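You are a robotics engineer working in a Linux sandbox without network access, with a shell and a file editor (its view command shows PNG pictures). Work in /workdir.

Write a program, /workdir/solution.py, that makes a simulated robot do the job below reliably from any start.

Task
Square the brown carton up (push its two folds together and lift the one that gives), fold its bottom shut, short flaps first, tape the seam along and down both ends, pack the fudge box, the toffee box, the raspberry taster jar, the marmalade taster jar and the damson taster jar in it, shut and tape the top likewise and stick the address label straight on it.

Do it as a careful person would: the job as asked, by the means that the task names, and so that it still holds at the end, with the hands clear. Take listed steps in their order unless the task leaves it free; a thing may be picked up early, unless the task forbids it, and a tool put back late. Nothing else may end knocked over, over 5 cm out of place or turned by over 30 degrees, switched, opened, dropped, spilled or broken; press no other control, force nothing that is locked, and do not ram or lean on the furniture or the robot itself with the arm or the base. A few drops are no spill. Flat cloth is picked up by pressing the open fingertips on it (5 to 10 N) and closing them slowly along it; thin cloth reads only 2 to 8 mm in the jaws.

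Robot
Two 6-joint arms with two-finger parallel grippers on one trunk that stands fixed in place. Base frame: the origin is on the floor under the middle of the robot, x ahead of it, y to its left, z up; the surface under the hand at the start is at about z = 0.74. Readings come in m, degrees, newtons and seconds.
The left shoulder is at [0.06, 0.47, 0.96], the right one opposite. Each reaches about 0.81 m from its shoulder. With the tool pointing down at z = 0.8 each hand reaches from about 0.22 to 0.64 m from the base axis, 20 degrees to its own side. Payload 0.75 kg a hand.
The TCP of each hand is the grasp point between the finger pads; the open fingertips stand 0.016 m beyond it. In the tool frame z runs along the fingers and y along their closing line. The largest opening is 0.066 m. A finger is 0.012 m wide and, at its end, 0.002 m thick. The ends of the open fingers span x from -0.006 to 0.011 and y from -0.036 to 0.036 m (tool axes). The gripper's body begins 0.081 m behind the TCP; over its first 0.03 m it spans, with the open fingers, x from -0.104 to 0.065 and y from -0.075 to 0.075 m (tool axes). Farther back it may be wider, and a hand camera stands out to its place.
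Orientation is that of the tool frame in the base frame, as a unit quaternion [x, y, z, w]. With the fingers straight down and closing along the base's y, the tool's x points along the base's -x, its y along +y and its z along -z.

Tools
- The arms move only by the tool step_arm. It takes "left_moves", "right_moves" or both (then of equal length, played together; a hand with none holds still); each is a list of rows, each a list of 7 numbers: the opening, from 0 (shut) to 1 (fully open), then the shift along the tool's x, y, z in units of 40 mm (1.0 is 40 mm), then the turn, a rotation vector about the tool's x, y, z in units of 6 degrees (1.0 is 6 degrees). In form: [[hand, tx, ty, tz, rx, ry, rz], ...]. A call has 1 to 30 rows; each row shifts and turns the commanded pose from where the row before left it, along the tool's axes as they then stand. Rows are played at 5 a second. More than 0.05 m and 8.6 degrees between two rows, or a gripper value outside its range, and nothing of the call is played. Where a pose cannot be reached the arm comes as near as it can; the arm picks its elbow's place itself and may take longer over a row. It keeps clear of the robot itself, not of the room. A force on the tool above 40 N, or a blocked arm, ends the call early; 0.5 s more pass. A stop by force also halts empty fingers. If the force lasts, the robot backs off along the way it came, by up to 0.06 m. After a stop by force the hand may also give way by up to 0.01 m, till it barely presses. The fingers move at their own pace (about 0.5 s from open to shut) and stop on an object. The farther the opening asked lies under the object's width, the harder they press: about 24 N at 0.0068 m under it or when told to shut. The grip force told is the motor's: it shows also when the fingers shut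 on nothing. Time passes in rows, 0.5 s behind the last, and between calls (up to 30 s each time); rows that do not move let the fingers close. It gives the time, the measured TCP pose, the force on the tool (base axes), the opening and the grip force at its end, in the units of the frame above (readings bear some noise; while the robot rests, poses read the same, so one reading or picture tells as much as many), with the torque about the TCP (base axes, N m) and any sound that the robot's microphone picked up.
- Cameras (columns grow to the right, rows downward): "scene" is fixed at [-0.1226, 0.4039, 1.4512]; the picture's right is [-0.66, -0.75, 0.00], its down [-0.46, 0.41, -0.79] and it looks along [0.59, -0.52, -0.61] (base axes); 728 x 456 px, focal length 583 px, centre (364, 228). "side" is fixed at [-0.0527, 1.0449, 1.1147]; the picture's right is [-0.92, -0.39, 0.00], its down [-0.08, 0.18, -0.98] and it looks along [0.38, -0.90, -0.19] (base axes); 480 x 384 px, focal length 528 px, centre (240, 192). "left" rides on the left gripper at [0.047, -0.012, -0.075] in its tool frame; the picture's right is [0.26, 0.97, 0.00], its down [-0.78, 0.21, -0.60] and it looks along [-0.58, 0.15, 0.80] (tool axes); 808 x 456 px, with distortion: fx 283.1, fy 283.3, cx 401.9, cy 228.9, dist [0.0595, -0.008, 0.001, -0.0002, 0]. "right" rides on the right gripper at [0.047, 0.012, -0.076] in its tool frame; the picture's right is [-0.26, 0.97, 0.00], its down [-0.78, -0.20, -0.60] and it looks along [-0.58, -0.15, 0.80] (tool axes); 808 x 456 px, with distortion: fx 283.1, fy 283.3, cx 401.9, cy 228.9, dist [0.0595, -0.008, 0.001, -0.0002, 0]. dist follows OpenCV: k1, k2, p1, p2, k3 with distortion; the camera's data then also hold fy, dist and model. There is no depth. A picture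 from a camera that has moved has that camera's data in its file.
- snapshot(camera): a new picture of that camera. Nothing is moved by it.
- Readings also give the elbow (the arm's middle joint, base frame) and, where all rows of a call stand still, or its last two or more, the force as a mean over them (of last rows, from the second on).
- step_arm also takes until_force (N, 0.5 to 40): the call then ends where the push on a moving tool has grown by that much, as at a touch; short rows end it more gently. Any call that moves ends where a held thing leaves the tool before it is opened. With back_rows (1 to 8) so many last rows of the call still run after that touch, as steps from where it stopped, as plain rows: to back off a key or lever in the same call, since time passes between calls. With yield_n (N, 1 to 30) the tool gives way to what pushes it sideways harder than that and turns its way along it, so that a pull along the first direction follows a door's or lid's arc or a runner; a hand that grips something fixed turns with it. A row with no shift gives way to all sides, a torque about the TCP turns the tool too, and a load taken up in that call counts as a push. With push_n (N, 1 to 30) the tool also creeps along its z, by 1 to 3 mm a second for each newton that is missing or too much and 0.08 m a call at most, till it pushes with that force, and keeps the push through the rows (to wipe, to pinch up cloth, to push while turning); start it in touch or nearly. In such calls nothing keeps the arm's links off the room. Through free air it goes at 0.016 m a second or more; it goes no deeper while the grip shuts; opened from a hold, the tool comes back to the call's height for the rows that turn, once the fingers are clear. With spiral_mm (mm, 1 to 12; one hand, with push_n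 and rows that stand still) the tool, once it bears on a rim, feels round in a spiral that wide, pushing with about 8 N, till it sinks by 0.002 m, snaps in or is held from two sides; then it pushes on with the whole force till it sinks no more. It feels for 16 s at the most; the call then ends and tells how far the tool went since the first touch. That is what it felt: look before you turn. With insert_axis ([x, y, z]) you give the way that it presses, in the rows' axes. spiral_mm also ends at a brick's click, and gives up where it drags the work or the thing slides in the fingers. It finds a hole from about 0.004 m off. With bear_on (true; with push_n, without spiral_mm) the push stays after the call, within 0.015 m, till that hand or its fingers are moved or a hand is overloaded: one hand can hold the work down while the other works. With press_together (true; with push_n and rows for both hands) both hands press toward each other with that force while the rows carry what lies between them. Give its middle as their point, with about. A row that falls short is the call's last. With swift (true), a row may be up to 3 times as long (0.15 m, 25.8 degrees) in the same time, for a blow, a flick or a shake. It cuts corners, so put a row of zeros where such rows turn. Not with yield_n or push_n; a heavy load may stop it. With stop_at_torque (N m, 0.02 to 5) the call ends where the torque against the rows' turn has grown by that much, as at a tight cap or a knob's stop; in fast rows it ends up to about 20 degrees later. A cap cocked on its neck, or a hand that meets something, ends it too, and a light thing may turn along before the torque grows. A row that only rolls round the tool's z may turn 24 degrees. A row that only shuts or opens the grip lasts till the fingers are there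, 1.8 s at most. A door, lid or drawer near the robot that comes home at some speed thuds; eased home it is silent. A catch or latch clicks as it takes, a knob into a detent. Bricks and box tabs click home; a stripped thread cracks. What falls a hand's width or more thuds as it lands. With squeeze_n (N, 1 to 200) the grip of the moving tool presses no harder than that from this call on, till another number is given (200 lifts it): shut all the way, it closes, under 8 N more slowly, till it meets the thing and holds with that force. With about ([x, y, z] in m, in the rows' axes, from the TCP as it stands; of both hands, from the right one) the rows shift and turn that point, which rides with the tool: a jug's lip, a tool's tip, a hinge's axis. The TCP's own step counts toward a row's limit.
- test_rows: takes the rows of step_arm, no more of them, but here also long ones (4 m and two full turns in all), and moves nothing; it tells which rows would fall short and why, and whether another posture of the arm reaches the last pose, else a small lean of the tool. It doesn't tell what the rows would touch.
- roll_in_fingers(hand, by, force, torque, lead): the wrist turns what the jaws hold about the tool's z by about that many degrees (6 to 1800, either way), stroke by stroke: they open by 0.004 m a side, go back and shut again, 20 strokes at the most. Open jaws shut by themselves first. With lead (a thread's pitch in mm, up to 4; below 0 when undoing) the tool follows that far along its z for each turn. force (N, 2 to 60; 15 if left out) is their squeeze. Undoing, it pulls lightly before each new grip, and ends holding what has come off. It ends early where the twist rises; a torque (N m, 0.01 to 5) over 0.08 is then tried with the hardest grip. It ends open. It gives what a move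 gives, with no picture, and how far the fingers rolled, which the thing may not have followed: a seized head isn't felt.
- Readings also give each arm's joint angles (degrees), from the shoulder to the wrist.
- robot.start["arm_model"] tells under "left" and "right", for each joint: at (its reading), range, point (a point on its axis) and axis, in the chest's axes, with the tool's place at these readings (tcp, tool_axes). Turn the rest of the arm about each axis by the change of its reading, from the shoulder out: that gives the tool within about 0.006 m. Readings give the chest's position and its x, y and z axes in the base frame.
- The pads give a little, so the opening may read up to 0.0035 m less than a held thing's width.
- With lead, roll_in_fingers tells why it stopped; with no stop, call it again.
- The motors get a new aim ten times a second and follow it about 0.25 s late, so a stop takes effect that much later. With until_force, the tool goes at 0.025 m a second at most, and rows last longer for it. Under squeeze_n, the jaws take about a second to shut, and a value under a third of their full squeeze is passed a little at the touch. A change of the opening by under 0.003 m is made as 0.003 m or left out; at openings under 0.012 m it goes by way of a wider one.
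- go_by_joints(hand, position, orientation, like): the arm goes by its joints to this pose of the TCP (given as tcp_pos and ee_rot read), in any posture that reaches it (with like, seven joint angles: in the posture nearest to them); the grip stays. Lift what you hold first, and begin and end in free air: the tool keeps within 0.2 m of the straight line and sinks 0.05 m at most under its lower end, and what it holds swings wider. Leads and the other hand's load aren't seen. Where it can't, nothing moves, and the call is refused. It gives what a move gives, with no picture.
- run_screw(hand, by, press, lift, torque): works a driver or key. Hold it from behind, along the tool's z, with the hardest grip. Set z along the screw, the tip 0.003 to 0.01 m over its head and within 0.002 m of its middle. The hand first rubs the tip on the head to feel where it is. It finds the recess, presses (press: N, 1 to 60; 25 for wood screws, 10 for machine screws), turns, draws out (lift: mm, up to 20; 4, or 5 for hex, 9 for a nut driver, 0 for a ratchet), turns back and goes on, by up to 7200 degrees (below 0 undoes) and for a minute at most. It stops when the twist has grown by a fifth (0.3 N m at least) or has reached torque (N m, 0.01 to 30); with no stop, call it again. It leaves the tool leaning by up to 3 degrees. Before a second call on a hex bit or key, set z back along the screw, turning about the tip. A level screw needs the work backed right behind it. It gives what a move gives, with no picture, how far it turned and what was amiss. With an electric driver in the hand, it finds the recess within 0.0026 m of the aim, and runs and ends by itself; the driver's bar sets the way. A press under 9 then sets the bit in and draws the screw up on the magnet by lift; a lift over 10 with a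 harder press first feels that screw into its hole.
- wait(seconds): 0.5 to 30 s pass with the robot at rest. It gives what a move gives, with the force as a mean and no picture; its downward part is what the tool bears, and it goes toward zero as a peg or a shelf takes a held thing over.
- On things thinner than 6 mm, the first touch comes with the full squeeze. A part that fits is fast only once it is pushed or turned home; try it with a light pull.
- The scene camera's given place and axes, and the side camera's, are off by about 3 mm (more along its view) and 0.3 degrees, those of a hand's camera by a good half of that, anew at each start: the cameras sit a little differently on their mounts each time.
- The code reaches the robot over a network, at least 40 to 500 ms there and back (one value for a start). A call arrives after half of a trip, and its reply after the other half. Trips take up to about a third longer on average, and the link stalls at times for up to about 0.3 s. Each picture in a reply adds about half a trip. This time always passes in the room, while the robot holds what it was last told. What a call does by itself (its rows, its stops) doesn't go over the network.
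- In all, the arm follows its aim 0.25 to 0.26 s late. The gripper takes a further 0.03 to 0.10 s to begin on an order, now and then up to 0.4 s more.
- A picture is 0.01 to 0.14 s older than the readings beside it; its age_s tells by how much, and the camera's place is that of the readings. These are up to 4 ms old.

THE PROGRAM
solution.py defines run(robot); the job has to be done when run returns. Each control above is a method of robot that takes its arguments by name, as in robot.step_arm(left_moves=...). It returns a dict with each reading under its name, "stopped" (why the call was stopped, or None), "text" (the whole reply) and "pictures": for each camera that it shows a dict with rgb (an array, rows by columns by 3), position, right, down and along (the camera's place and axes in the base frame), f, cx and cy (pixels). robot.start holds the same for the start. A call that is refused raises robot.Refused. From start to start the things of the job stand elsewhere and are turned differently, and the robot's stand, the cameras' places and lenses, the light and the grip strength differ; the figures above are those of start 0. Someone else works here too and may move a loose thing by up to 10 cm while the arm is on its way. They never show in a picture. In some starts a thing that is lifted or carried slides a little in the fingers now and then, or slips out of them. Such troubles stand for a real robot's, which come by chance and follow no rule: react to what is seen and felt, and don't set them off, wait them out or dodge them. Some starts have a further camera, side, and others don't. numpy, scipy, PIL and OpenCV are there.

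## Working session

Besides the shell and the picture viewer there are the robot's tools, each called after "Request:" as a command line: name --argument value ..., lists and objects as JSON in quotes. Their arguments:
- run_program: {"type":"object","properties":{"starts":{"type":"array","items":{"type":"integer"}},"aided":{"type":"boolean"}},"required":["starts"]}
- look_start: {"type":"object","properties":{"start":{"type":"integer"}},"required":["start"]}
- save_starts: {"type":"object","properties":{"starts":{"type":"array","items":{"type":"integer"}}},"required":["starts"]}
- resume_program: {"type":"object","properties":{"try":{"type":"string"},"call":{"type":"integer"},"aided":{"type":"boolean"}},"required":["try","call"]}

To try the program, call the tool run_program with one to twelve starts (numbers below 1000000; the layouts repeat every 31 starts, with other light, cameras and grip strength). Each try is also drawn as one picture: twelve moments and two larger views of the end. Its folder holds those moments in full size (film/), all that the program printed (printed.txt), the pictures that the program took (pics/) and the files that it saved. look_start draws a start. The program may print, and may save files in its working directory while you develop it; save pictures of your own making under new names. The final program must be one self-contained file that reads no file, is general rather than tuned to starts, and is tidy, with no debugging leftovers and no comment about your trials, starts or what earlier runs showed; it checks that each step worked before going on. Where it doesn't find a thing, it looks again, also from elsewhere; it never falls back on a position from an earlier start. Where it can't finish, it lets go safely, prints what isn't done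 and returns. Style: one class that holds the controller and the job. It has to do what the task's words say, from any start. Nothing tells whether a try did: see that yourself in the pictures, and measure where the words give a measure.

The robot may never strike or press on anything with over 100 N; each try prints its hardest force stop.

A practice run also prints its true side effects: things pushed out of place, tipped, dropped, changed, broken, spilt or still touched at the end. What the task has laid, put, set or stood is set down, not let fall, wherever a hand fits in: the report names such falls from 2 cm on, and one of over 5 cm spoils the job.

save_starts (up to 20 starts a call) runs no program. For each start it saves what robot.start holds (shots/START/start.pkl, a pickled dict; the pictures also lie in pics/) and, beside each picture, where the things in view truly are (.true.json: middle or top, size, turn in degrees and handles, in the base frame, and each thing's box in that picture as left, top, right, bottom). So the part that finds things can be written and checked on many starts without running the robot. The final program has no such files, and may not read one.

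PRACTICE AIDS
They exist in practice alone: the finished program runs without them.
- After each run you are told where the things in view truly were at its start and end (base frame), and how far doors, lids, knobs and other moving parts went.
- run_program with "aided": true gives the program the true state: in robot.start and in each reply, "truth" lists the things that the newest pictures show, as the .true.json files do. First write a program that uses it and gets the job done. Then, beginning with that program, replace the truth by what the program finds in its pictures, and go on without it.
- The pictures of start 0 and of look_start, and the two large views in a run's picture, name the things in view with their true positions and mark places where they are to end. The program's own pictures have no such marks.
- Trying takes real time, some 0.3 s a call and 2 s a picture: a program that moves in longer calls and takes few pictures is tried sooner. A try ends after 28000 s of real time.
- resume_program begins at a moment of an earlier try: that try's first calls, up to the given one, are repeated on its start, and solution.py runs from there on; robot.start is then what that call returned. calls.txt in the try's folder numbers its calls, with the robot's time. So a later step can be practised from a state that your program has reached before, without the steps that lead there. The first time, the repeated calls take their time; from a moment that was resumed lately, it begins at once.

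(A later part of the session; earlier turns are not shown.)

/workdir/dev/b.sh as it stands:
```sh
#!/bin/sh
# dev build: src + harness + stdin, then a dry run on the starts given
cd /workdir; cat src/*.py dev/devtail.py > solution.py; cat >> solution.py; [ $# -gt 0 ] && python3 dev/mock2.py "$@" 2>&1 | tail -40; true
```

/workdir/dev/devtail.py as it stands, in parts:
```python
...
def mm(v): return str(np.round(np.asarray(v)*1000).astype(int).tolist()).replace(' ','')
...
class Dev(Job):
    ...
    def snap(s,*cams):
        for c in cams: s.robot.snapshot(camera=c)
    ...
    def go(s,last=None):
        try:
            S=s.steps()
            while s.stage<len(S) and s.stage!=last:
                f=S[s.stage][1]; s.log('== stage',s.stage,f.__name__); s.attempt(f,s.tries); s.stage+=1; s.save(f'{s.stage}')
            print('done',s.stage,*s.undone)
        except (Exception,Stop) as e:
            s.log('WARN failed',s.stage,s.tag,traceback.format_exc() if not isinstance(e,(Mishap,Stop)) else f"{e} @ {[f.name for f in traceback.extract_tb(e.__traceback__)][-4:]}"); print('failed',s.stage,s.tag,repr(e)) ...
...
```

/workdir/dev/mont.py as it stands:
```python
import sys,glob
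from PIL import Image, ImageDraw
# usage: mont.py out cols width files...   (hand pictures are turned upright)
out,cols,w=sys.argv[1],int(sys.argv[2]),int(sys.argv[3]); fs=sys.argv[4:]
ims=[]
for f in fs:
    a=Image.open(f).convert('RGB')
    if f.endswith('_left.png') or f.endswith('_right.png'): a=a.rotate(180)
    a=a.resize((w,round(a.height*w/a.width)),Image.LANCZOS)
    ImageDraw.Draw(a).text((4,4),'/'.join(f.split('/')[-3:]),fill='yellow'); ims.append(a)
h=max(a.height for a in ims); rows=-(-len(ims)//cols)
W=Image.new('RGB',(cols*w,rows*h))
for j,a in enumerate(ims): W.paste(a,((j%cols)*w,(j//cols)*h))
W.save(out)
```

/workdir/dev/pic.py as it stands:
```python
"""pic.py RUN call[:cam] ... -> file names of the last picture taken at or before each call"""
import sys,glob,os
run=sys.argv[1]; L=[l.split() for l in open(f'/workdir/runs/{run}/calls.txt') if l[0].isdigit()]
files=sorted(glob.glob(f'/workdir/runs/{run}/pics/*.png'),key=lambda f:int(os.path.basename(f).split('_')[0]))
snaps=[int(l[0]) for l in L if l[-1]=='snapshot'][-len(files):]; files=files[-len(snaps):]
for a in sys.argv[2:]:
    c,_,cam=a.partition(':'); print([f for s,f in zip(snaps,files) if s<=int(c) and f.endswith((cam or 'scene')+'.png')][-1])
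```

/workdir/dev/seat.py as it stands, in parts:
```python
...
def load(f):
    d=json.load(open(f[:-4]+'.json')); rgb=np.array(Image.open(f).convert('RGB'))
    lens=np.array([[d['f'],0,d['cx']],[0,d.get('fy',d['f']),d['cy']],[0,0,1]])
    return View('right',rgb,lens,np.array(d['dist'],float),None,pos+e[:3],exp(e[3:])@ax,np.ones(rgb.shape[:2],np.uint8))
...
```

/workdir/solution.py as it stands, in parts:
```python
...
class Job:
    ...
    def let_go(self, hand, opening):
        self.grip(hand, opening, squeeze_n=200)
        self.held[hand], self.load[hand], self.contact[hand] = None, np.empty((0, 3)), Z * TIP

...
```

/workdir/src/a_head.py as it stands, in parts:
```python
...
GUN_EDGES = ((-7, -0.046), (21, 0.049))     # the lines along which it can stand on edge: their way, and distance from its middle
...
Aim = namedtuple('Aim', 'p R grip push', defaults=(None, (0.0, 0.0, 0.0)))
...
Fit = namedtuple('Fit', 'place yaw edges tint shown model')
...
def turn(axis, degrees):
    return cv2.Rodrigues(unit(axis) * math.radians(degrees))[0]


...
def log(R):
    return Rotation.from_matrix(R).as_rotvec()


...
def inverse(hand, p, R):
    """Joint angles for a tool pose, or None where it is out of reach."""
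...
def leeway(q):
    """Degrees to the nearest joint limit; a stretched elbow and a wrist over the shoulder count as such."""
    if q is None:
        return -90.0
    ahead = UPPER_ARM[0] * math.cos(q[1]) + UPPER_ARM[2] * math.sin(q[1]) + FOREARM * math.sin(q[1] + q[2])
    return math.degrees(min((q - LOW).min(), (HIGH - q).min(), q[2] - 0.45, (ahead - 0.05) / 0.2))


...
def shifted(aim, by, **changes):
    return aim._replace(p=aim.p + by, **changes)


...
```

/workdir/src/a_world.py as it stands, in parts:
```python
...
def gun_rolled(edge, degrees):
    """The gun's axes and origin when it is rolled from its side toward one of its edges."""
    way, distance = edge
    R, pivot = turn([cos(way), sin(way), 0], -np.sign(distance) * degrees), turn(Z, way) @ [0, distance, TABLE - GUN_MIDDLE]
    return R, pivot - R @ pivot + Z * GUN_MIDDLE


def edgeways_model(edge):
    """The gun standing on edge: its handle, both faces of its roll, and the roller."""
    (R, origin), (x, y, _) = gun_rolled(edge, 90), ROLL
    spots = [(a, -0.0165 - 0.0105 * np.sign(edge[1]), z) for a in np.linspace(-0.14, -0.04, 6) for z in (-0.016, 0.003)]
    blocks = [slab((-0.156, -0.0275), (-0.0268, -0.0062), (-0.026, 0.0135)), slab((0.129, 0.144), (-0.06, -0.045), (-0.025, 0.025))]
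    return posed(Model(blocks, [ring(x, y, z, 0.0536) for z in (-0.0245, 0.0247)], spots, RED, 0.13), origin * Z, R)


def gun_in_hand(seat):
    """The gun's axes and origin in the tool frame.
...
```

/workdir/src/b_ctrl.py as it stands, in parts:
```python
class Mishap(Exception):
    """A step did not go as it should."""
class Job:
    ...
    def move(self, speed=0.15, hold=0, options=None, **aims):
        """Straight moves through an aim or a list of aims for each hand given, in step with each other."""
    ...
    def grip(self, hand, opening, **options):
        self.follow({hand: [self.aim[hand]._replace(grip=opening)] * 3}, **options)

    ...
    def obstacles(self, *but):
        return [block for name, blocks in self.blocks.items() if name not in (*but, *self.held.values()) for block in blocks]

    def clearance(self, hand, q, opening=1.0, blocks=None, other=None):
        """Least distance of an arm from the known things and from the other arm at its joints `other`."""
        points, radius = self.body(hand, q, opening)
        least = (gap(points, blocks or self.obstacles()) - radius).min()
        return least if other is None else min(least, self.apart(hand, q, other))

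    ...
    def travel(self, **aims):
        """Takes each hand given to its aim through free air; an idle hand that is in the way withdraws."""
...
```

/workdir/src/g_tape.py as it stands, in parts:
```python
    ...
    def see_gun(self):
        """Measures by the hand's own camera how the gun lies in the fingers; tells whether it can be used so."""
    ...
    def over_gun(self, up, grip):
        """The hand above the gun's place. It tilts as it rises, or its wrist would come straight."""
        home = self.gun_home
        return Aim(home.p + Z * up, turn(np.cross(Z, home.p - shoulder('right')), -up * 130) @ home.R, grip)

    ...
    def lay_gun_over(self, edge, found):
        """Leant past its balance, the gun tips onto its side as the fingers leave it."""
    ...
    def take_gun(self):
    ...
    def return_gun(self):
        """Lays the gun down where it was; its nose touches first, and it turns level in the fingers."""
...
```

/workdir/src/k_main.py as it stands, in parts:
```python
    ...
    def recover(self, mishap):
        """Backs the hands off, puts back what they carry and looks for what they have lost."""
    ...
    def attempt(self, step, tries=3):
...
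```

```bash
cd /workdir; sed -n '/def seek_gun/,/mark(.gun taken/p' src/g_tape.py
cat > /tmp/drop.py <<'E'
def run(robot):
    d=Dev(robot); d.cams={'*':('scene',)}; d.budget=12
    d.go(1)
    def truth(tag):
        if d.mock: return
        d.snap('scene','right'); t=d.robot.fresh.get('red tape gun'); d.log('TRUE',tag,t and (mm(t['centre']),round(t['yaw']),t['tilt']),'home',mm(d.gun_place[0]),round(d.gun_place[1]))
    try:
        for k,(roll,dx,dy,yaw) in enumerate([(85,0.0,-0.03,10),(-85,-0.02,0.0,-15),(80,0.03,-0.02,-35),(-80,0.0,0.02,30)]):
            if d.mock:
                if not d.gun_place: d.take_gun(); d.let_go('right',1); d.move(right=d.over_gun(0.1,1))
                e=GUN_EDGES[roll<0]; d.lay_gun_over(e,Fit(d.gun_place[0]+[dx,dy],yaw,1,1,1,edgeways_model(e))); continue
            d.attempt(d.take_gun); d.see_gun()
            G,o=gun_rolled(GUN_EDGES[roll<0],abs(roll)); G=turn(Z,yaw)@G; o=np.r_[d.gun_place[0]+[dx,dy],o[2]]
            A,oo=gun_in_hand(d.seat); R=G@A.T
            for up in np.arange(0.01,0.12,0.005):
                a=Aim(o+Z*up-R@oo,R,0.0); q=inverse('right',a.p,a.R)
                if leeway(q)>-3 and d.clearance('right',q,1.0,d.obstacles('tape gun'))>0.003: break
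            else: d.log('no pose',k); d.return_gun(); continue
            d.log('drop',k,'from',round(up,3)); d.travel(right=shifted(a,Z*0.03)); d.move(0.05,right=a); d.grip('right',1.0); d.move(0.1,right=shifted(a,-a.R[:,2]*0.05+Z*0.03,grip=1.0)); truth('dropped')
            d.recover(Mishap('test')); d.attempt(d.return_gun,2); truth('back')
        print('done')
    except (Exception,Stop) as e:
        d.log('WARN failed',traceback.format_exc()[-600:]); print('failed',repr(e)); truth('end')
E
export OMP_NUM_THREADS=1 OPENBLAS_NUM_THREADS=1; sh dev/b.sh -v 0 17 < /tmp/drop.py
```

```text
    def seek_gun(self):
        """Finds the fallen gun, and sees to it that it lies on its side."""
        models = [MODELS['tape gun'], *map(edgeways_model, GUN_EDGES)]
        for _ in range(3):
            found, _ = self.find('tape gun', models, np.r_[self.places['tape gun'][0], GUN_MIDDLE], 0, 180, self.free_hands())
            self.record('tape gun', found.place, found.yaw)
            if found.model is models[0]:
                ease = self.ease('right', [self.gun_grasp(found.place, found.yaw)], self.obstacles('table', 'tape gun'))
                self.check(ease > -0.5, 'the tape gun cannot be taken where it has fallen')
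                self.gun_fallen = False
                return
            self.lay_gun_over(GUN_EDGES[found.model is models[2]], found)
        raise Mishap('the tape gun does not stay on its side')

    def take_gun(self):
        if self.gun_fallen:
            self.seek_gun()
        for _ in range(4):
            for up in (0.07, 0.035):
                self.gun_home = self.gun_grasp(*self.places['tape gun'])
                self.travel(right=self.over_gun(up, 1.0))
                if self.locate('tape gun', 'right', from_here=True) > 0.012:
                    break
            else:
                break
        self.gun_home, self.gun_place = self.gun_grasp(*self.places['tape gun']), self.gun_place or self.places['tape gun']
        self.travel(right=self.over_gun(0.035, 0.9))
        self.move(0.08, right=self.gun_home)
        self.settle('right')
        self.grip('right', 0)
        self.check_gun()
        self.held['right'], self.gun_width, self.seat = 'tape gun', self.width('right'), np.zeros(5)
        self.gun_out = True
        self.hold_gun()
        self.move(0.08, right=self.over_gun(0.08, 0.0))
        self.mark('gun taken')
0 0s == stage 0 study
done 1
10 22s roll grasp 1.0 [ 0.  0. -1.]
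11 29s roll grasp 1.0 [ 0.  0. -1.]
19 43s roll grasp 0.94 [ 0.21  0.02 -0.98]
20 46s roll grasp 0.94 [ 0.21  0.02 -0.98]
28 61s roll grasp 1.0 [ 0.  0. -1.]
29 65s roll grasp 1.0 [ 0.  0. -1.]
37 79s roll grasp 0.94 [ 0.13  0.16 -0.98]
38 85s roll grasp 0.94 [ 0.13  0.16 -0.98]
done

0 done 99 s carries 0 1//r/tape g-13 1/gun taken/r/tape g-29 1/tipped/r/tape g-29
0 0s == stage 0 study
done 1
9 18s roll grasp 1.0 [ 0.  0. -1.]
11 26s roll grasp 1.0 [ 0.  0. -1.]
19 40s roll grasp 0.94 [ 0.21  0.02 -0.98]
20 44s roll grasp 0.94 [ 0.21  0.02 -0.98]
28 59s roll grasp 1.0 [ 0.  0. -1.]
29 63s roll grasp 1.0 [ 0.  0. -1.]
37 78s roll grasp 0.94 [ 0.13  0.16 -0.98]
38 83s roll grasp 0.94 [ 0.13  0.16 -0.98]
done

17 done 97 s carries 0 1//r/tape g-13 1/gun taken/r/tape g-29 1/tipped/r/tape g-29
```

Request:
run_program --starts '[203,189]' --aided true

```text
start 203: the program ran to its end; ended at 88 s after 55 calls; force stops 0; side effects: parcel gun is still touched; picture: runs/082_start203/film.png
truly, at the start (base frame, m): brown carton middle [0.31, 0.013, 0.742], turned -77.0 degrees; fudge box middle [0.564, -0.099, 0.754], turned -116.0 degrees; brown carton inside top [0.267, 0.003, 0.818], turned -77.0 degrees; toffee box middle [0.559, -0.194, 0.757], turned 10.0 degrees; raspberry taster jar middle [0.366, 0.203, 0.761], turned -12.0 degrees; marmalade taster jar middle [0.487, 0.096, 0.761], turned -6.0 degrees; damson taster jar middle [0.497, 0.005, 0.761], turned 1.0 degrees; address label middle [0.582, 0.156, 0.815], turned -84.0 degrees; brown carton left top flap middle [0.386, 0.062, 0.748], turned to 0.0 degrees (shut 90.0, open 0.0); brown carton left wall middle [0.303, 0.043, 0.748], turned to 2.0 degrees (shut 90.0, open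 0.0); brown carton front top flap middle [0.397, 0.034, 0.742], turned to 0.0 degrees (shut 90.0, open 0.0); brown carton back wall middle [0.345, -0.132, 0.751], turned to 178.0 degrees (shut 90.0, open 0.0); brown carton back bottom flap middle [0.259, -0.153, 0.751], turned to 0.0 degrees (shut 90.0, open 0.0); brown carton left bottom flap middle [0.221, 0.023, 0.748], turned to 0.0 degrees (shut 90.0, open 0.0); brown carton back top flap middle [0.432, -0.112, 0.751], turned to 0.0 degrees (shut 90.0, open 0.0); brown carton front bottom flap middle [0.224, -0.007, 0.742], turned to 0.0 degrees (shut 90.0, open 0.0)
truly, at the end (base frame, m): brown carton middle [0.31, 0.013, 0.742], turned -77.0 degrees; fudge box middle [0.564, -0.099, 0.754], turned -116.0 degrees; brown carton inside top [0.267, 0.003, 0.818], turned -77.0 degrees; toffee box middle [0.559, -0.194, 0.757], turned 10.0 degrees; raspberry taster jar middle [0.366, 0.203, 0.761], turned -12.0 degrees; marmalade taster jar middle [0.487, 0.096, 0.761], turned -6.0 degrees; damson taster jar middle [0.497, 0.005, 0.761], turned 1.0 degrees; address label middle [0.582, 0.156, 0.815], turned -84.0 degrees; red tape gun middle [0.447, -0.346, 0.843], turned 9.0 degrees; brown carton right wall middle [0.352, -0.162, 0.744], turned to 2.0 degrees (shut 90.0, open 0.0); brown carton right top flap middle [0.435, -0.142, 0.744], turned to -0.0 degrees (shut 90.0, open 0.0); brown carton back wall middle [0.345, -0.132, 0.751], turned to 178.0 degrees (shut 90.0, open 0.0); brown carton back top flap middle [0.432, -0.112, 0.751], turned to 0.0 degrees (shut 90.0, open 0.0); brown carton back bottom flap middle [0.259, -0.153, 0.751], turned to 0.0 degrees (shut 90.0, open 0.0); carton leaflet middle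 [0.749, -0.238, 0.873], turned -87.0 degrees; teal t-shirt middle [0.559, 0.411, 0.775], its own corners (two of the hem, then the upper outer ends) [[0.584, 0.351, 0.741], [0.536, 0.401, 0.741], [0.57, 0.517, 0.741], [0.598, 0.435, 0.741]], the middle of its top edge [0.581, 0.427, 0.817], 17% lying open
truly, parts that move: brown carton left top flap turns from 90 (shut) to 0 (open) degrees: 0 at the start, 0 to 0 on the way, 0 at the end; brown carton left wall turns from 90 (shut) to 0 (open) degrees: 2 at the start, 2 to 2 on the way, 2 at the end; brown carton front top flap turns from 90 (shut) to 0 (open) degrees: 0 at the start, 0 to 0 on the way, 0 at the end; brown carton back wall turns from 90 (shut) to 0 (open) degrees: 178 at the start, 178 to 178 on the way, 178 at the end; brown carton back bottom flap turns from 90 (shut) to 0 (open) degrees: 0 at the start, 0 to 0 on the way, 0 at the end; brown carton left bottom flap turns from 90 (shut) to 0 (open) degrees: 0 at the start, 0 to 0 on the way, 0 at the end; brown carton back top flap turns from 90 (shut) to 0 (open) degrees: 0 at the start, 0 to 0 on the way, 0 at the end; brown carton front bottom flap turns from 90 (shut) to 0 (open) degrees: 0 at the start, 0 to 0 on the way, 0 at the end
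done 1
failed TypeError("can't multiply sequence by non-int of type 'numpy.bool'")

start 189: the program ran to its end; ended at 98 s after 56 calls; force stops 0; side effects: parcel gun is still touched; picture: runs/082_start189/film.png
truly, at the start (base frame, m): brown carton middle [0.444, -0.082, 0.742], turned -86.0 degrees; fudge box middle [0.63, -0.085, 0.754], turned -74.0 degrees; brown carton inside top [0.4, -0.085, 0.818], turned -86.0 degrees; toffee box middle [0.635, -0.205, 0.757], turned -113.0 degrees; raspberry taster jar middle [0.511, 0.125, 0.761], turned 68.0 degrees; marmalade taster jar middle [0.377, 0.178, 0.761], turned -49.0 degrees; damson taster jar middle [0.341, 0.073, 0.761], turned -173.0 degrees; address label middle [0.633, 0.092, 0.815], turned -124.0 degrees; brown carton back bottom flap middle [0.367, -0.238, 0.751], turned to 0.0 degrees (shut 90.0, open 0.0); brown carton front bottom flap middle [0.356, -0.089, 0.742], turned to 0.0 degrees (shut 90.0, open 0.0); brown carton left bottom flap middle [0.358, -0.058, 0.748], turned to 0.0 degrees (shut 90.0, open 0.0); brown carton right bottom flap middle [0.373, -0.268, 0.744], turned to -0.0 degrees (shut 90.0, open 0.0); brown carton back wall middle [0.456, -0.231, 0.751], turned to 178.0 degrees (shut 90.0, open 0.0); brown carton left wall middle [0.442, -0.052, 0.748], turned to 2.0 degrees (shut 90.0, open 0.0); brown carton back top flap middle [0.544, -0.225, 0.751], turned to 0.0 degrees (shut 90.0, open 0.0); brown carton left top flap middle [0.527, -0.046, 0.748], turned to 0.0 degrees (shut 90.0, open 0.0)
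truly, at the end (base frame, m): brown carton middle [0.444, -0.074, 0.742], turned -87.0 degrees; fudge box middle [0.63, -0.085, 0.754], turned -74.0 degrees; brown carton inside top [0.4, -0.077, 0.818], turned -87.0 degrees; toffee box middle [0.635, -0.205, 0.757], turned -113.0 degrees; raspberry taster jar middle [0.511, 0.125, 0.761], turned 68.0 degrees; marmalade taster jar middle [0.377, 0.178, 0.761], turned -49.0 degrees; damson taster jar middle [0.341, 0.073, 0.761], turned -173.0 degrees; address label middle [0.633, 0.092, 0.815], turned -124.0 degrees; red tape gun middle [0.429, -0.401, 0.841], turned 16.0 degrees; brown carton right bottom flap middle [0.368, -0.258, 0.744], turned to -0.0 degrees (shut 90.0, open 0.0); brown carton right wall middle [0.453, -0.254, 0.744], turned to 2.0 degrees (shut 90.0, open 0.0); brown carton back bottom flap middle [0.363, -0.229, 0.751], turned to 0.0 degrees (shut 90.0, open 0.0); brown carton back wall middle [0.452, -0.224, 0.751], turned to 178.0 degrees (shut 90.0, open 0.0); brown carton back top flap middle [0.54, -0.22, 0.751], turned to 0.0 degrees (shut 90.0, open 0.0); brown carton front bottom flap middle [0.355, -0.079, 0.742], turned to 0.0 degrees (shut 90.0, open 0.0); brown carton left bottom flap middle [0.358, -0.049, 0.748], turned to 0.0 degrees (shut 90.0, open 0.0)
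truly, parts that move: brown carton back bottom flap turns from 90 (shut) to 0 (open) degrees: 0 at the start, 0 to 0 on the way, 0 at the end; brown carton front bottom flap turns from 90 (shut) to 0 (open) degrees: 0 at the start, 0 to 0 on the way, 0 at the end; brown carton left bottom flap turns from 90 (shut) to 0 (open) degrees: 0 at the start, 0 to 0 on the way, 0 at the end; brown carton right bottom flap turns from 90 (shut) to 0 (open) degrees: -0 at the start, -0 to -0 on the way, -0 at the end; brown carton back wall turns from 90 (shut) to 0 (open) degrees: 178 at the start, 178 to 178 on the way, 178 at the end; brown carton left wall turns from 90 (shut) to 0 (open) degrees: 2 at the start, 2 to 2 on the way, 2 at the end; brown carton back top flap turns from 90 (shut) to 0 (open) degrees: 0 at the start, 0 to 0 on the way, 0 at the end; brown carton left top flap turns from 90 (shut) to 0 (open) degrees: 0 at the start, 0 to 0 on the way, 0 at the end
done 1
failed TypeError("can't multiply sequence by non-int of type 'numpy.bool'")
```

```bash
cd /workdir; cp /tmp/drop.py dev/drop.py; tail -14 runs/082_start203/log.txt | cut -c1-200
```

```text
  File "solution.py", line 2372, in run
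    d.attempt(d.take_gun); d.see_gun()
    ~~~~~~~~~^^^^^^^^^^^^
  File "solution.py", line 2101, in attempt
    return step()
  File "solution.py", line 1666, in take_gun
    self.mark('gun taken')
    ~~~~~~~~~^^^^^^^^^^^^^
  File "solution.py", line 2233, in mark
    F=np.linalg.norm(s.reading[h+'_wrist_force']); o+=f' F{h[0]}{F:.0f}'*(F>27)
                                                      ~~~~~~~~~~~~~~~~~~^^~~~~~
TypeError: can't multiply sequence by non-int of type 'numpy.bool'

55 88s TRUE end ('[442,-346,843]', 9, 3) home [447,-344] 12
```

```bash
cd /workdir; sed -i "s/'\*(F>27)/'*bool(F>27)/" dev/devtail.py; export OMP_NUM_THREADS=1 OPENBLAS_NUM_THREADS=1; sh dev/b.sh 0 < dev/drop.py
```

```text
0 done 99 s carries 0 1//r/tape g-13 1/gun taken/r/tape g-29 1/tipped/r/tape g-29
```

Request:
run_program --starts '[203,189]' --aided true

```text
start 203: the program ran to its end; ended at 241 s after 153 calls; force stops 0; side effects: none; picture: runs/083_start203/film.png
truly, at the start (base frame, m): brown carton middle [0.31, 0.013, 0.742], turned -77.0 degrees; fudge box middle [0.564, -0.099, 0.754], turned -116.0 degrees; brown carton inside top [0.267, 0.003, 0.818], turned -77.0 degrees; toffee box middle [0.559, -0.194, 0.757], turned 10.0 degrees; raspberry taster jar middle [0.366, 0.203, 0.761], turned -12.0 degrees; marmalade taster jar middle [0.487, 0.096, 0.761], turned -6.0 degrees; damson taster jar middle [0.497, 0.005, 0.761], turned 1.0 degrees; address label middle [0.582, 0.156, 0.815], turned -84.0 degrees; brown carton left top flap middle [0.386, 0.062, 0.748], turned to 0.0 degrees (shut 90.0, open 0.0); brown carton left wall middle [0.303, 0.043, 0.748], turned to 2.0 degrees (shut 90.0, open 0.0); brown carton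 front top flap middle [0.397, 0.034, 0.742], turned to 0.0 degrees (shut 90.0, open 0.0); brown carton back wall middle [0.345, -0.132, 0.751], turned to 178.0 degrees (shut 90.0, open 0.0); brown carton back bottom flap middle [0.259, -0.153, 0.751], turned to 0.0 degrees (shut 90.0, open 0.0); brown carton left bottom flap middle [0.221, 0.023, 0.748], turned to 0.0 degrees (shut 90.0, open 0.0); brown carton back top flap middle [0.432, -0.112, 0.751], turned to 0.0 degrees (shut 90.0, open 0.0); brown carton front bottom flap middle [0.224, -0.007, 0.742], turned to 0.0 degrees (shut 90.0, open 0.0)
truly, at the end (base frame, m): brown carton middle [0.31, 0.013, 0.742], turned -77.0 degrees; fudge box middle [0.564, -0.099, 0.754], turned -116.0 degrees; brown carton inside top [0.267, 0.003, 0.818], turned -77.0 degrees; toffee box middle [0.559, -0.194, 0.757], turned 10.0 degrees; raspberry taster jar middle [0.366, 0.203, 0.761], turned -12.0 degrees; marmalade taster jar middle [0.487, 0.096, 0.761], turned -6.0 degrees; damson taster jar middle [0.497, 0.005, 0.761], turned 1.0 degrees; address label middle [0.582, 0.156, 0.815], turned -84.0 degrees; red tape gun middle [0.33, -0.424, 0.769], turned -2.0 degrees; brown carton back wall middle [0.345, -0.132, 0.751], turned to 178.0 degrees (shut 90.0, open 0.0); brown carton right wall middle [0.352, -0.162, 0.744], turned to 2.0 degrees (shut 90.0, open 0.0); brown carton back bottom flap middle [0.259, -0.153, 0.751], turned to 0.0 degrees (shut 90.0, open 0.0); brown carton right bottom flap middle [0.27, -0.181, 0.744], turned to -0.0 degrees (shut 90.0, open 0.0); brown carton back top flap middle [0.432, -0.112, 0.751], turned to 0.0 degrees (shut 90.0, open 0.0); brown carton right top flap middle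 [0.435, -0.142, 0.744], turned to -0.0 degrees (shut 90.0, open 0.0); brown carton front bottom flap middle [0.224, -0.007, 0.742], turned to 0.0 degrees (shut 90.0, open 0.0)
truly, parts that move: brown carton left top flap turns from 90 (shut) to 0 (open) degrees: 0 at the start, 0 to 0 on the way, 0 at the end; brown carton left wall turns from 90 (shut) to 0 (open) degrees: 2 at the start, 2 to 2 on the way, 2 at the end; brown carton front top flap turns from 90 (shut) to 0 (open) degrees: 0 at the start, 0 to 0 on the way, 0 at the end; brown carton back wall turns from 90 (shut) to 0 (open) degrees: 178 at the start, 178 to 178 on the way, 178 at the end; brown carton back bottom flap turns from 90 (shut) to 0 (open) degrees: 0 at the start, 0 to 0 on the way, 0 at the end; brown carton left bottom flap turns from 90 (shut) to 0 (open) degrees: 0 at the start, 0 to 0 on the way, 0 at the end; brown carton back top flap turns from 90 (shut) to 0 (open) degrees: 0 at the start, 0 to 0 on the way, 0 at the end; brown carton front bottom flap turns from 90 (shut) to 0 (open) degrees: 0 at the start, 0 to 0 on the way, 0 at the end
done 1
Mishap: test.
Mishap: test.
Mishap: the tape gun cannot be taken where it has fallen.
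failed Mishap('the tape gun cannot be taken where it has fallen')

start 189: the program ran to its end; ended at 228 s after 150 calls; force stops 0; side effects: none; picture: runs/083_start189/film.png
truly, at the start (base frame, m): brown carton middle [0.444, -0.082, 0.742], turned -86.0 degrees; fudge box middle [0.63, -0.085, 0.754], turned -74.0 degrees; brown carton inside top [0.4, -0.085, 0.818], turned -86.0 degrees; toffee box middle [0.635, -0.205, 0.757], turned -113.0 degrees; raspberry taster jar middle [0.511, 0.125, 0.761], turned 68.0 degrees; marmalade taster jar middle [0.377, 0.178, 0.761], turned -49.0 degrees; damson taster jar middle [0.341, 0.073, 0.761], turned -173.0 degrees; address label middle [0.633, 0.092, 0.815], turned -124.0 degrees; brown carton back bottom flap middle [0.367, -0.238, 0.751], turned to 0.0 degrees (shut 90.0, open 0.0); brown carton front bottom flap middle [0.356, -0.089, 0.742], turned to 0.0 degrees (shut 90.0, open 0.0); brown carton left bottom flap middle [0.358, -0.058, 0.748], turned to 0.0 degrees (shut 90.0, open 0.0); brown carton right bottom flap middle [0.373, -0.268, 0.744], turned to -0.0 degrees (shut 90.0, open 0.0); brown carton back wall middle [0.456, -0.231, 0.751], turned to 178.0 degrees (shut 90.0, open 0.0); brown carton left wall middle [0.442, -0.052, 0.748], turned to 2.0 degrees (shut 90.0, open 0.0); brown carton back top flap middle [0.544, -0.225, 0.751], turned to 0.0 degrees (shut 90.0, open 0.0); brown carton left top flap middle [0.527, -0.046, 0.748], turned to 0.0 degrees (shut 90.0, open 0.0)
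truly, at the end (base frame, m): brown carton middle [0.447, -0.082, 0.745], turned -84.0 degrees; fudge box middle [0.63, -0.085, 0.754], turned -74.0 degrees; brown carton inside top [0.403, -0.089, 0.822], turned -84.0 degrees; toffee box middle [0.635, -0.205, 0.757], turned -113.0 degrees; raspberry taster jar middle [0.511, 0.125, 0.761], turned 68.0 degrees; marmalade taster jar middle [0.377, 0.178, 0.761], turned -49.0 degrees; damson taster jar middle [0.341, 0.073, 0.761], turned -173.0 degrees; address label middle [0.633, 0.092, 0.815], turned -124.0 degrees; brown carton back wall middle [0.464, -0.231, 0.749], turned to 178.0 degrees (shut 90.0, open 0.0); red tape gun middle [0.417, -0.315, 0.777], turned 108.0 degrees; brown carton back top flap middle [0.552, -0.221, 0.749], turned to 0.0 degrees (shut 90.0, open 0.0); brown carton back bottom flap middle [0.376, -0.241, 0.749], turned to 0.4 degrees (shut 90.0, open 0.0); brown carton left wall middle [0.444, -0.052, 0.753], turned to 2.0 degrees (shut 90.0, open 0.0); brown carton right top flap middle [0.552, -0.251, 0.742], turned to 0.2 degrees (shut 90.0, open 0.0); brown carton front top flap middle [0.536, -0.072, 0.746], turned to 0.2 degrees (shut 90.0, open 0.0); brown carton right bottom flap middle [0.383, -0.27, 0.742], turned to 0.0 degrees (shut 90.0, open 0.0)
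truly, parts that move: brown carton back bottom flap turns from 90 (shut) to 0 (open) degrees: 0 at the start, 0 to 0.4 on the way, 0.4 at the end; brown carton front bottom flap turns from 90 (shut) to 0 (open) degrees: 0 at the start, 0 to 0.1 on the way, 0.1 at the end; brown carton left bottom flap turns from 90 (shut) to 0 (open) degrees: 0 at the start, 0 to 0.3 on the way, 0.3 at the end; brown carton right bottom flap turns from 90 (shut) to 0 (open) degrees: -0 at the start, -0 to -0 on the way, 0 at the end; brown carton back wall turns from 90 (shut) to 0 (open) degrees: 178 at the start, 178 to 178 on the way, 178 at the end; brown carton left wall turns from 90 (shut) to 0 (open) degrees: 2 at the start, 2 to 2 on the way, 2 at the end; brown carton back top flap turns from 90 (shut) to 0 (open) degrees: 0 at the start, 0 to 0 on the way, 0 at the end; brown carton left top flap turns from 90 (shut) to 0 (open) degrees: 0 at the start, 0 to 0.1 on the way, 0.1 at the end
done 1
Mishap: test.
Mishap: the tape gun is not in the fingers.
failed Mishap('the tape gun is not in the fingers')
```

```bash
cd /workdir; for s in 203 189; do echo == $s; tail -n +16 runs/083_start$s/log.txt | grep -v "^ \|^$\|Traceback" | sed 's/ l\[[^|]* r\[/ r[/; s/|.*//' | cut -c1-170; done
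```

```text
== 203
43 75s find tape gun  moved[-1,0] q[0.36 0.99 1.21] err[2,0] 0.3
47 79s find tape gun  moved[0,0] q[0.38 0.99 0.91] err[2,0] 0.5
54 88s gun taken r[588,-376,862] b[3,0,10] w21.7 
56 89s seat [ 0.7 10.2 -0.6 -0.3 -1.8] 0.39
56 89s drop 0 from 0.06
64 114s TRUE dropped ('[427,-417,837]', -1, 107) home [445,-343] 12
64 114s WARN recover gun taken test
70 120s    ! heard: thud
74 126s find tape gun  moved[-48,-33] q[0.33 0.99 1.72] err[1,2] 1.0
78 132s find tape gun  moved[0,0] q[0.36 0.99 1.16] err[1,2] 0.7
82 136s find tape gun  moved[0,0] q[0.38 0.99 0.85] err[1,1] 0.7
89 145s gun taken r[528,-416,865] b[3,1,7] w21.7 
95 170s seat [ 0.8 12.  -0.1 -0.4  1.5] 0.4
101 178s gun down r[593,-375,725] b[-3,0,-6] w21.7 
106 183s find tape gun  moved[3,0] q[0.35 0.99 1.3 ] err[1,0] 0.9
108 183s TRUE back ('[447,-343,769]', 8, 0) home [445,-343] 12
112 186s find tape gun  moved[1,0] q[0.36 0.99 1.23] err[2,0] 0.7
116 190s find tape gun  moved[0,0] q[0.38 0.99 0.92] err[2,0] 0.9
123 199s gun taken r[590,-373,864] b[4,0,7] w21.7 
125 200s seat [ 0.4 10.2  1.  -0.3 -1. ] 0.4
125 200s drop 1 from 0.075
129 210s    ! right hand out of reach, approached as far as the arm can: row 3 (row 3: the arm would meet the robot's body; short by 0.018 m and 0.0 degrees)
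131 211s TRUE dropped ('[400,-315,825]', 17, 113) home [445,-343] 12
131 211s WARN recover gun taken test
136 216s    ! right hand out of reach, approached as far as the arm can: row 2 (row 2: the arm would meet the robot's body; short by 0.018 m and 0.0 degrees)
137 217s    ! heard: thud
141 224s find tape gun  moved[-83,-98] q[0.39 0.94 1.38] err[4,-1] 1.1
141 224s   check: the tape gun cannot be taken where it has fallen [2,3,3]w66 [-21,17,54]w66
141 224s WARN recover gun taken the tape gun cannot be taken where it has fallen
147 235s    ! right hand out of reach, approached as far as the arm can: row 5 (row 5: the arm would meet the robot's body; short by 0.007 m and 3.0 degrees)
151 238s find tape gun  moved[-1,0] q[0.4  0.96 1.89] err[3,-1] 1.1
151 238s   check: the tape gun cannot be taken where it has fallen [-1,1,7]w66 [-42,-6,36]w66
151 238s WARN failed n return_gun
<run_path>.Mishap: the tape gun cannot be taken where it has fallen
153 238s TRUE end ('[325,-424,769]', -2, 0) home [445,-343] 12
== 189
44 83s find tape gun  moved[-1,3] q[0.37 0.99 1.13] err[0,3] 0.1
48 87s find tape gun  moved[-1,0] q[0.34 0.99 0.97] err[-1,3] 0.3
55 96s gun taken r[580,-407,863] b[4,0,10] w21.7 
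57 98s seat [ 0.3  8.5  1.7 -1.1 -2.7] 0.35
57 98s drop 0 from 0.065
63 108s TRUE dropped ('[418,-473,841]', 4, 109) home [440,-401] 10
63 108s WARN recover gun taken test
69 115s    ! right hand out of reach, approached as far as the arm can: row 7 (row 7: the arm would meet the robot's body; short by 0.004 m and 5.0 degrees)
74 118s    ! right hand out of reach, approached as far as the arm can: row 1 (row 1: the arm would meet the robot's body; short by 0.015 m and 7.0 degrees)
79 124s    ! heard: thud
83 136s find tape gun  moved[-11,158] q[0.38 0.94 1.29] err[-3,7] 0.2
95 157s WARN find tape gun  moved[0,3] q[0.27 0.9  1.07] err[-3,10] 0.5
107 172s WARN find tape gun  moved[0,1] q[0.24 0.9  1.04] err[-3,11] 1.0
113 182s   check: the tape gun is not in the fingers [3,-2,-2]w66 [-15,-177,-152]w0
113 182s WARN recover gun taken the tape gun is not in the fingers
130 202s WARN find tape gun  moved[0,-1] q[0.26 0.89 1.02] err[-3,11] 0.7
142 217s WARN find tape gun  moved[0,0] q[0.26 0.89 1.02] err[-3,10] 0.7
148 227s   check: the tape gun is not in the fingers [2,-1,-3]w66 [-15,-177,-152]w0
148 227s WARN failed gun
<run_path>.Mishap: the tape gun is not in the fingers
150 227s TRUE end ('[419,-313,777]', 109, 2) home [440,-401] 10
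```

```bash
cd /workdir; grep -n "!" runs/083_start189/log.txt | cut -c1-220; python3 dev/mont.py pics/a.png 3 500 $(python3 dev/pic.py 083_start189 63:scene 83:scene 95:scene 107:scene 107:right 114:scene)
```

```text
23:69 115s    ! right hand out of reach, approached as far as the arm can: row 7 (row 7: the arm would meet the robot's body; short by 0.004 m and 5.0 degrees)
24:74 118s    ! right hand out of reach, approached as far as the arm can: row 1 (row 1: the arm would meet the robot's body; short by 0.015 m and 7.0 degrees)
25:79 124s    ! heard: thud
```

View /workdir/pics/a.png

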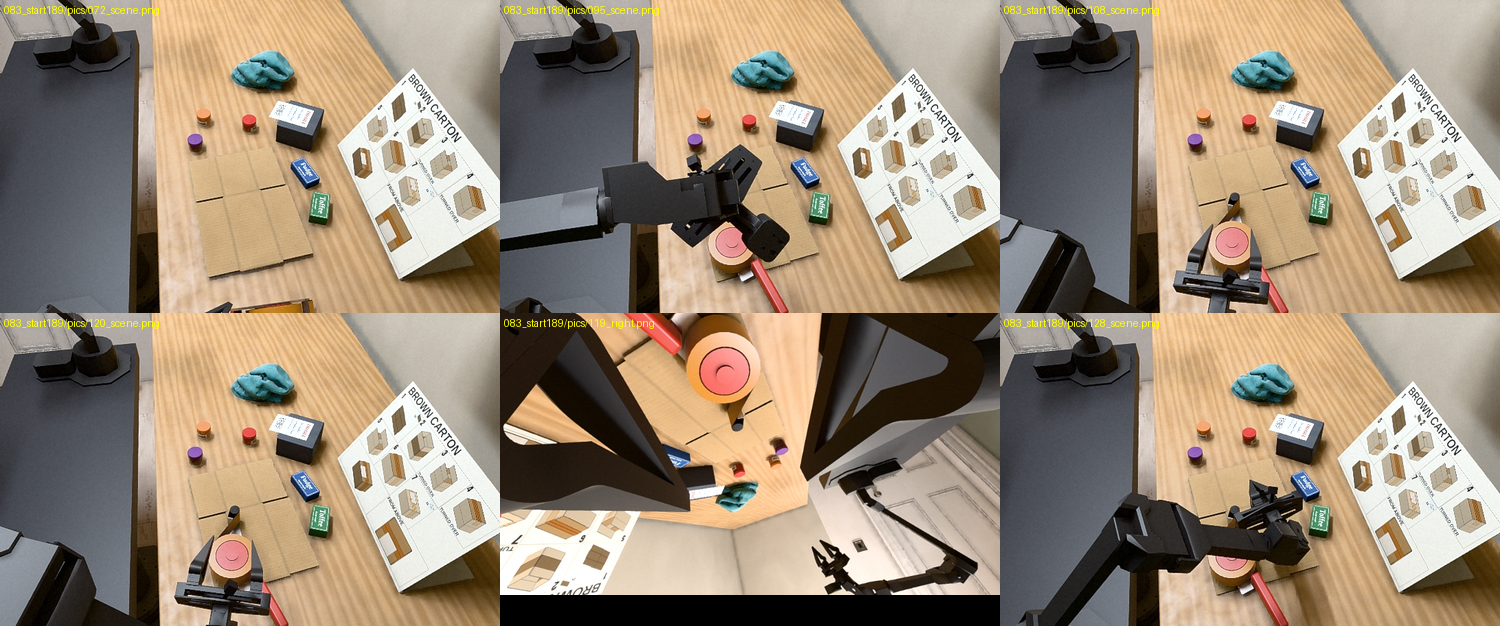

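```bash
cd /workdir; grep -h "out of reach" runs/0[67]*/log.txt runs/080*/log.txt 2>/dev/null | wc -l; grep "out of reach" runs/0[67]*/log.txt runs/080*/log.txt | cut -c1-230 | head; grep -h "  !" runs/07*/log.txt | sed 's/^[0-9]* [0-9]*s *//; s/[0-9.]\+/N/g' | cut -c1-110 | sort | uniq -c | sort -rn | head -20
```

```text
3
runs/076_start44/log.txt:471 715s    ! left hand out of reach, approached as far as the arm can: row 3 (row 3: the arm would meet the robot's body; short by 0.006 m and 0.0 degrees)
runs/076_start44/log.txt:472 716s    ! left hand out of reach, approached as far as the arm can: row 1 (row 1: the arm would meet the robot's body; short by 0.005 m and 1.0 degrees)
runs/076_start44/log.txt:473 717s    ! left hand out of reach, approached as far as the arm can: row 1 (row 1: the arm would meet the robot's body; short by 0.007 m and 1.0 degrees)
     17 ! stopped in row N (right hand): the force on the tool passed its limit at N N (the readings are from after th
      8 ! stopped in row N (left hand): the force on the tool passed its limit at N N (the readings are from after the
      3 ! stopped in row N (left hand): the held thing left the tool; the commanded pose is now the measured one
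      3 ! left hand out of reach, approached as far as the arm can: row N (row N: the arm would meet the robot's body;
      1 ! heard: thud stopped in row N (right hand): the held thing left the tool; the commanded pose is now the measugrep: runs/080*/log.txt: No such file or directory
```

```bash
cd /workdir; grep -n -B6 -A22 "out of reach" runs/076_start44/log.txt | sed 's/|.*//' | cut -c1-170 | head -40; grep -n "def open_flat" -B2 -A3 src/e_carton.py | head -3; python3 - <<'E'
import pickle
d=pickle.load(open('/workdir/shots/0/start.pkl','rb')); print(d['text'][:200]); 
E
```

```text
96-452 678s taped l[331,-1,1103] b[0,2,10] r[260,-201,1082] b[3,-1,-1] 
97-452 678s CK 5
98-452 678s == stage 5 turn_upright
99-457 682s find carton standing moved[1,0] q[0.19 0.   0.86] err[2,1] -1.0
100-463 698s square on l[362,240,877] b[0,2,2] r[363,-61,875] b[-1,0,4] 
101-468 702s WARN find carton standing moved[-102,-2] q[0.18 0.   0.73] err[-54,-4] -0.0
102:471 715s    ! left hand out of reach, approached as far as the arm can: row 3 (row 3: the arm would meet the robot's body; short by 0.006 m and 0.0 degrees)
103:472 716s    ! left hand out of reach, approached as far as the arm can: row 1 (row 1: the arm would meet the robot's body; short by 0.005 m and 1.0 degrees)
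104:473 717s    ! left hand out of reach, approached as far as the arm can: row 1 (row 1: the arm would meet the robot's body; short by 0.007 m and 1.0 degrees)
105-476 721s clamped l[262,199,849] b[-10,-1,-3] r[273,-20,850] b[-5,-2,-4] 
106-478 724s aloft l[376,156,906] b[-6,-3,-4] r[371,-61,905] b[-1,-2,-3] 
107-480 731s rolled l[373,154,909] b[-3,0,-1] r[370,-64,906] b[0,1,2] 
108-486 738s down l[371,109,817] b[-1,0,-3] r[375,-109,818] b[-5,0,-4] 
109-488 740s upright l[370,144,835] b[0,0,-1] r[372,-146,834] b[-2,1,0] 
110-488 740s CK 6
111-488 740s == stage 6 flare
112-493 748s find carton standing moved[-45,2] q[0.16 0.   1.16] err[1,0] -0.8
113-493 748s   flaps {'left': 0, 'right': 0, 'far': 0, 'near': 0} [325,2,843] 0.2 {'rt': 0, 'lt': 0, 'bt': 1, 'ft': 0, 'rb': 90}
114-498 762s astride l[404,10,906] b[-2,-1,0] w40.0 r[247,-4,905] b[0,-1,1] w39.8 
115-500 766s bent flaps l[479,17,850] b[1,1,0] w40.1 r[177,-17,846] b[-7,3,4] w40.3 
116-507 772s find carton standing moved[0,0] q[0.27 0.   1.2 ] err[0,-1] 0.4
117-507 772s   flaps {'left': 0, 'right': 0, 'far': -45, 'near': -50} [325,1,843] 0.4 {'rt': 0, 'lt': 0, 'bt': -50, 'ft': -47, 'rb': 90}
118-507 772s CK 7
119-507 772s == stage 7 pack
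120-512 778s find carton standing moved[0,0] q[0.28 0.   1.2 ] err[0,-1] 0.4
121-516 784s find fudge box  moved[2,-1] q[0.35 0.66 1.22] err[1,0] -0.4
122-524 792s find fudge box  moved[0,0] q[0.41 0.96 0.95] err[1,0] -1.0
123-532 803s picked l[493,619,822] b[2,1,4] w41.0 r[255,-118,1021] b[1,3,-4] 
124-542 820s set l[345,-61,778] b[-4,0,-5] w41.0 r[362,-391,1081] b[3,3,-2] 
125-545 826s packed l[335,-1,947] b[5,3,1] w52.0 r[362,-391,1083] b[3,3,-3] 
126-546 826s   goods fud[17,-66,-82]y-1t0
100-        self.sweep(0.07, [self.fold_aims(angle, force(angle)) for angle in np.linspace(first, last, 2 + int(abs(last - first) / 5))])
101-
102:    def open_flat(self):
time: 0.0
left_tcp_pos: [0.3356, 0.1084, 1.026]
left_ee_rot: [0.003, 1.0, 0.006, -0.004]
left_wrist_force: [-0.2, -0.1, -0.9]
left_moment: [-0.01, 0.03, 0.0]
left_width: 0.0659
left_gripper_force: 0.1
```

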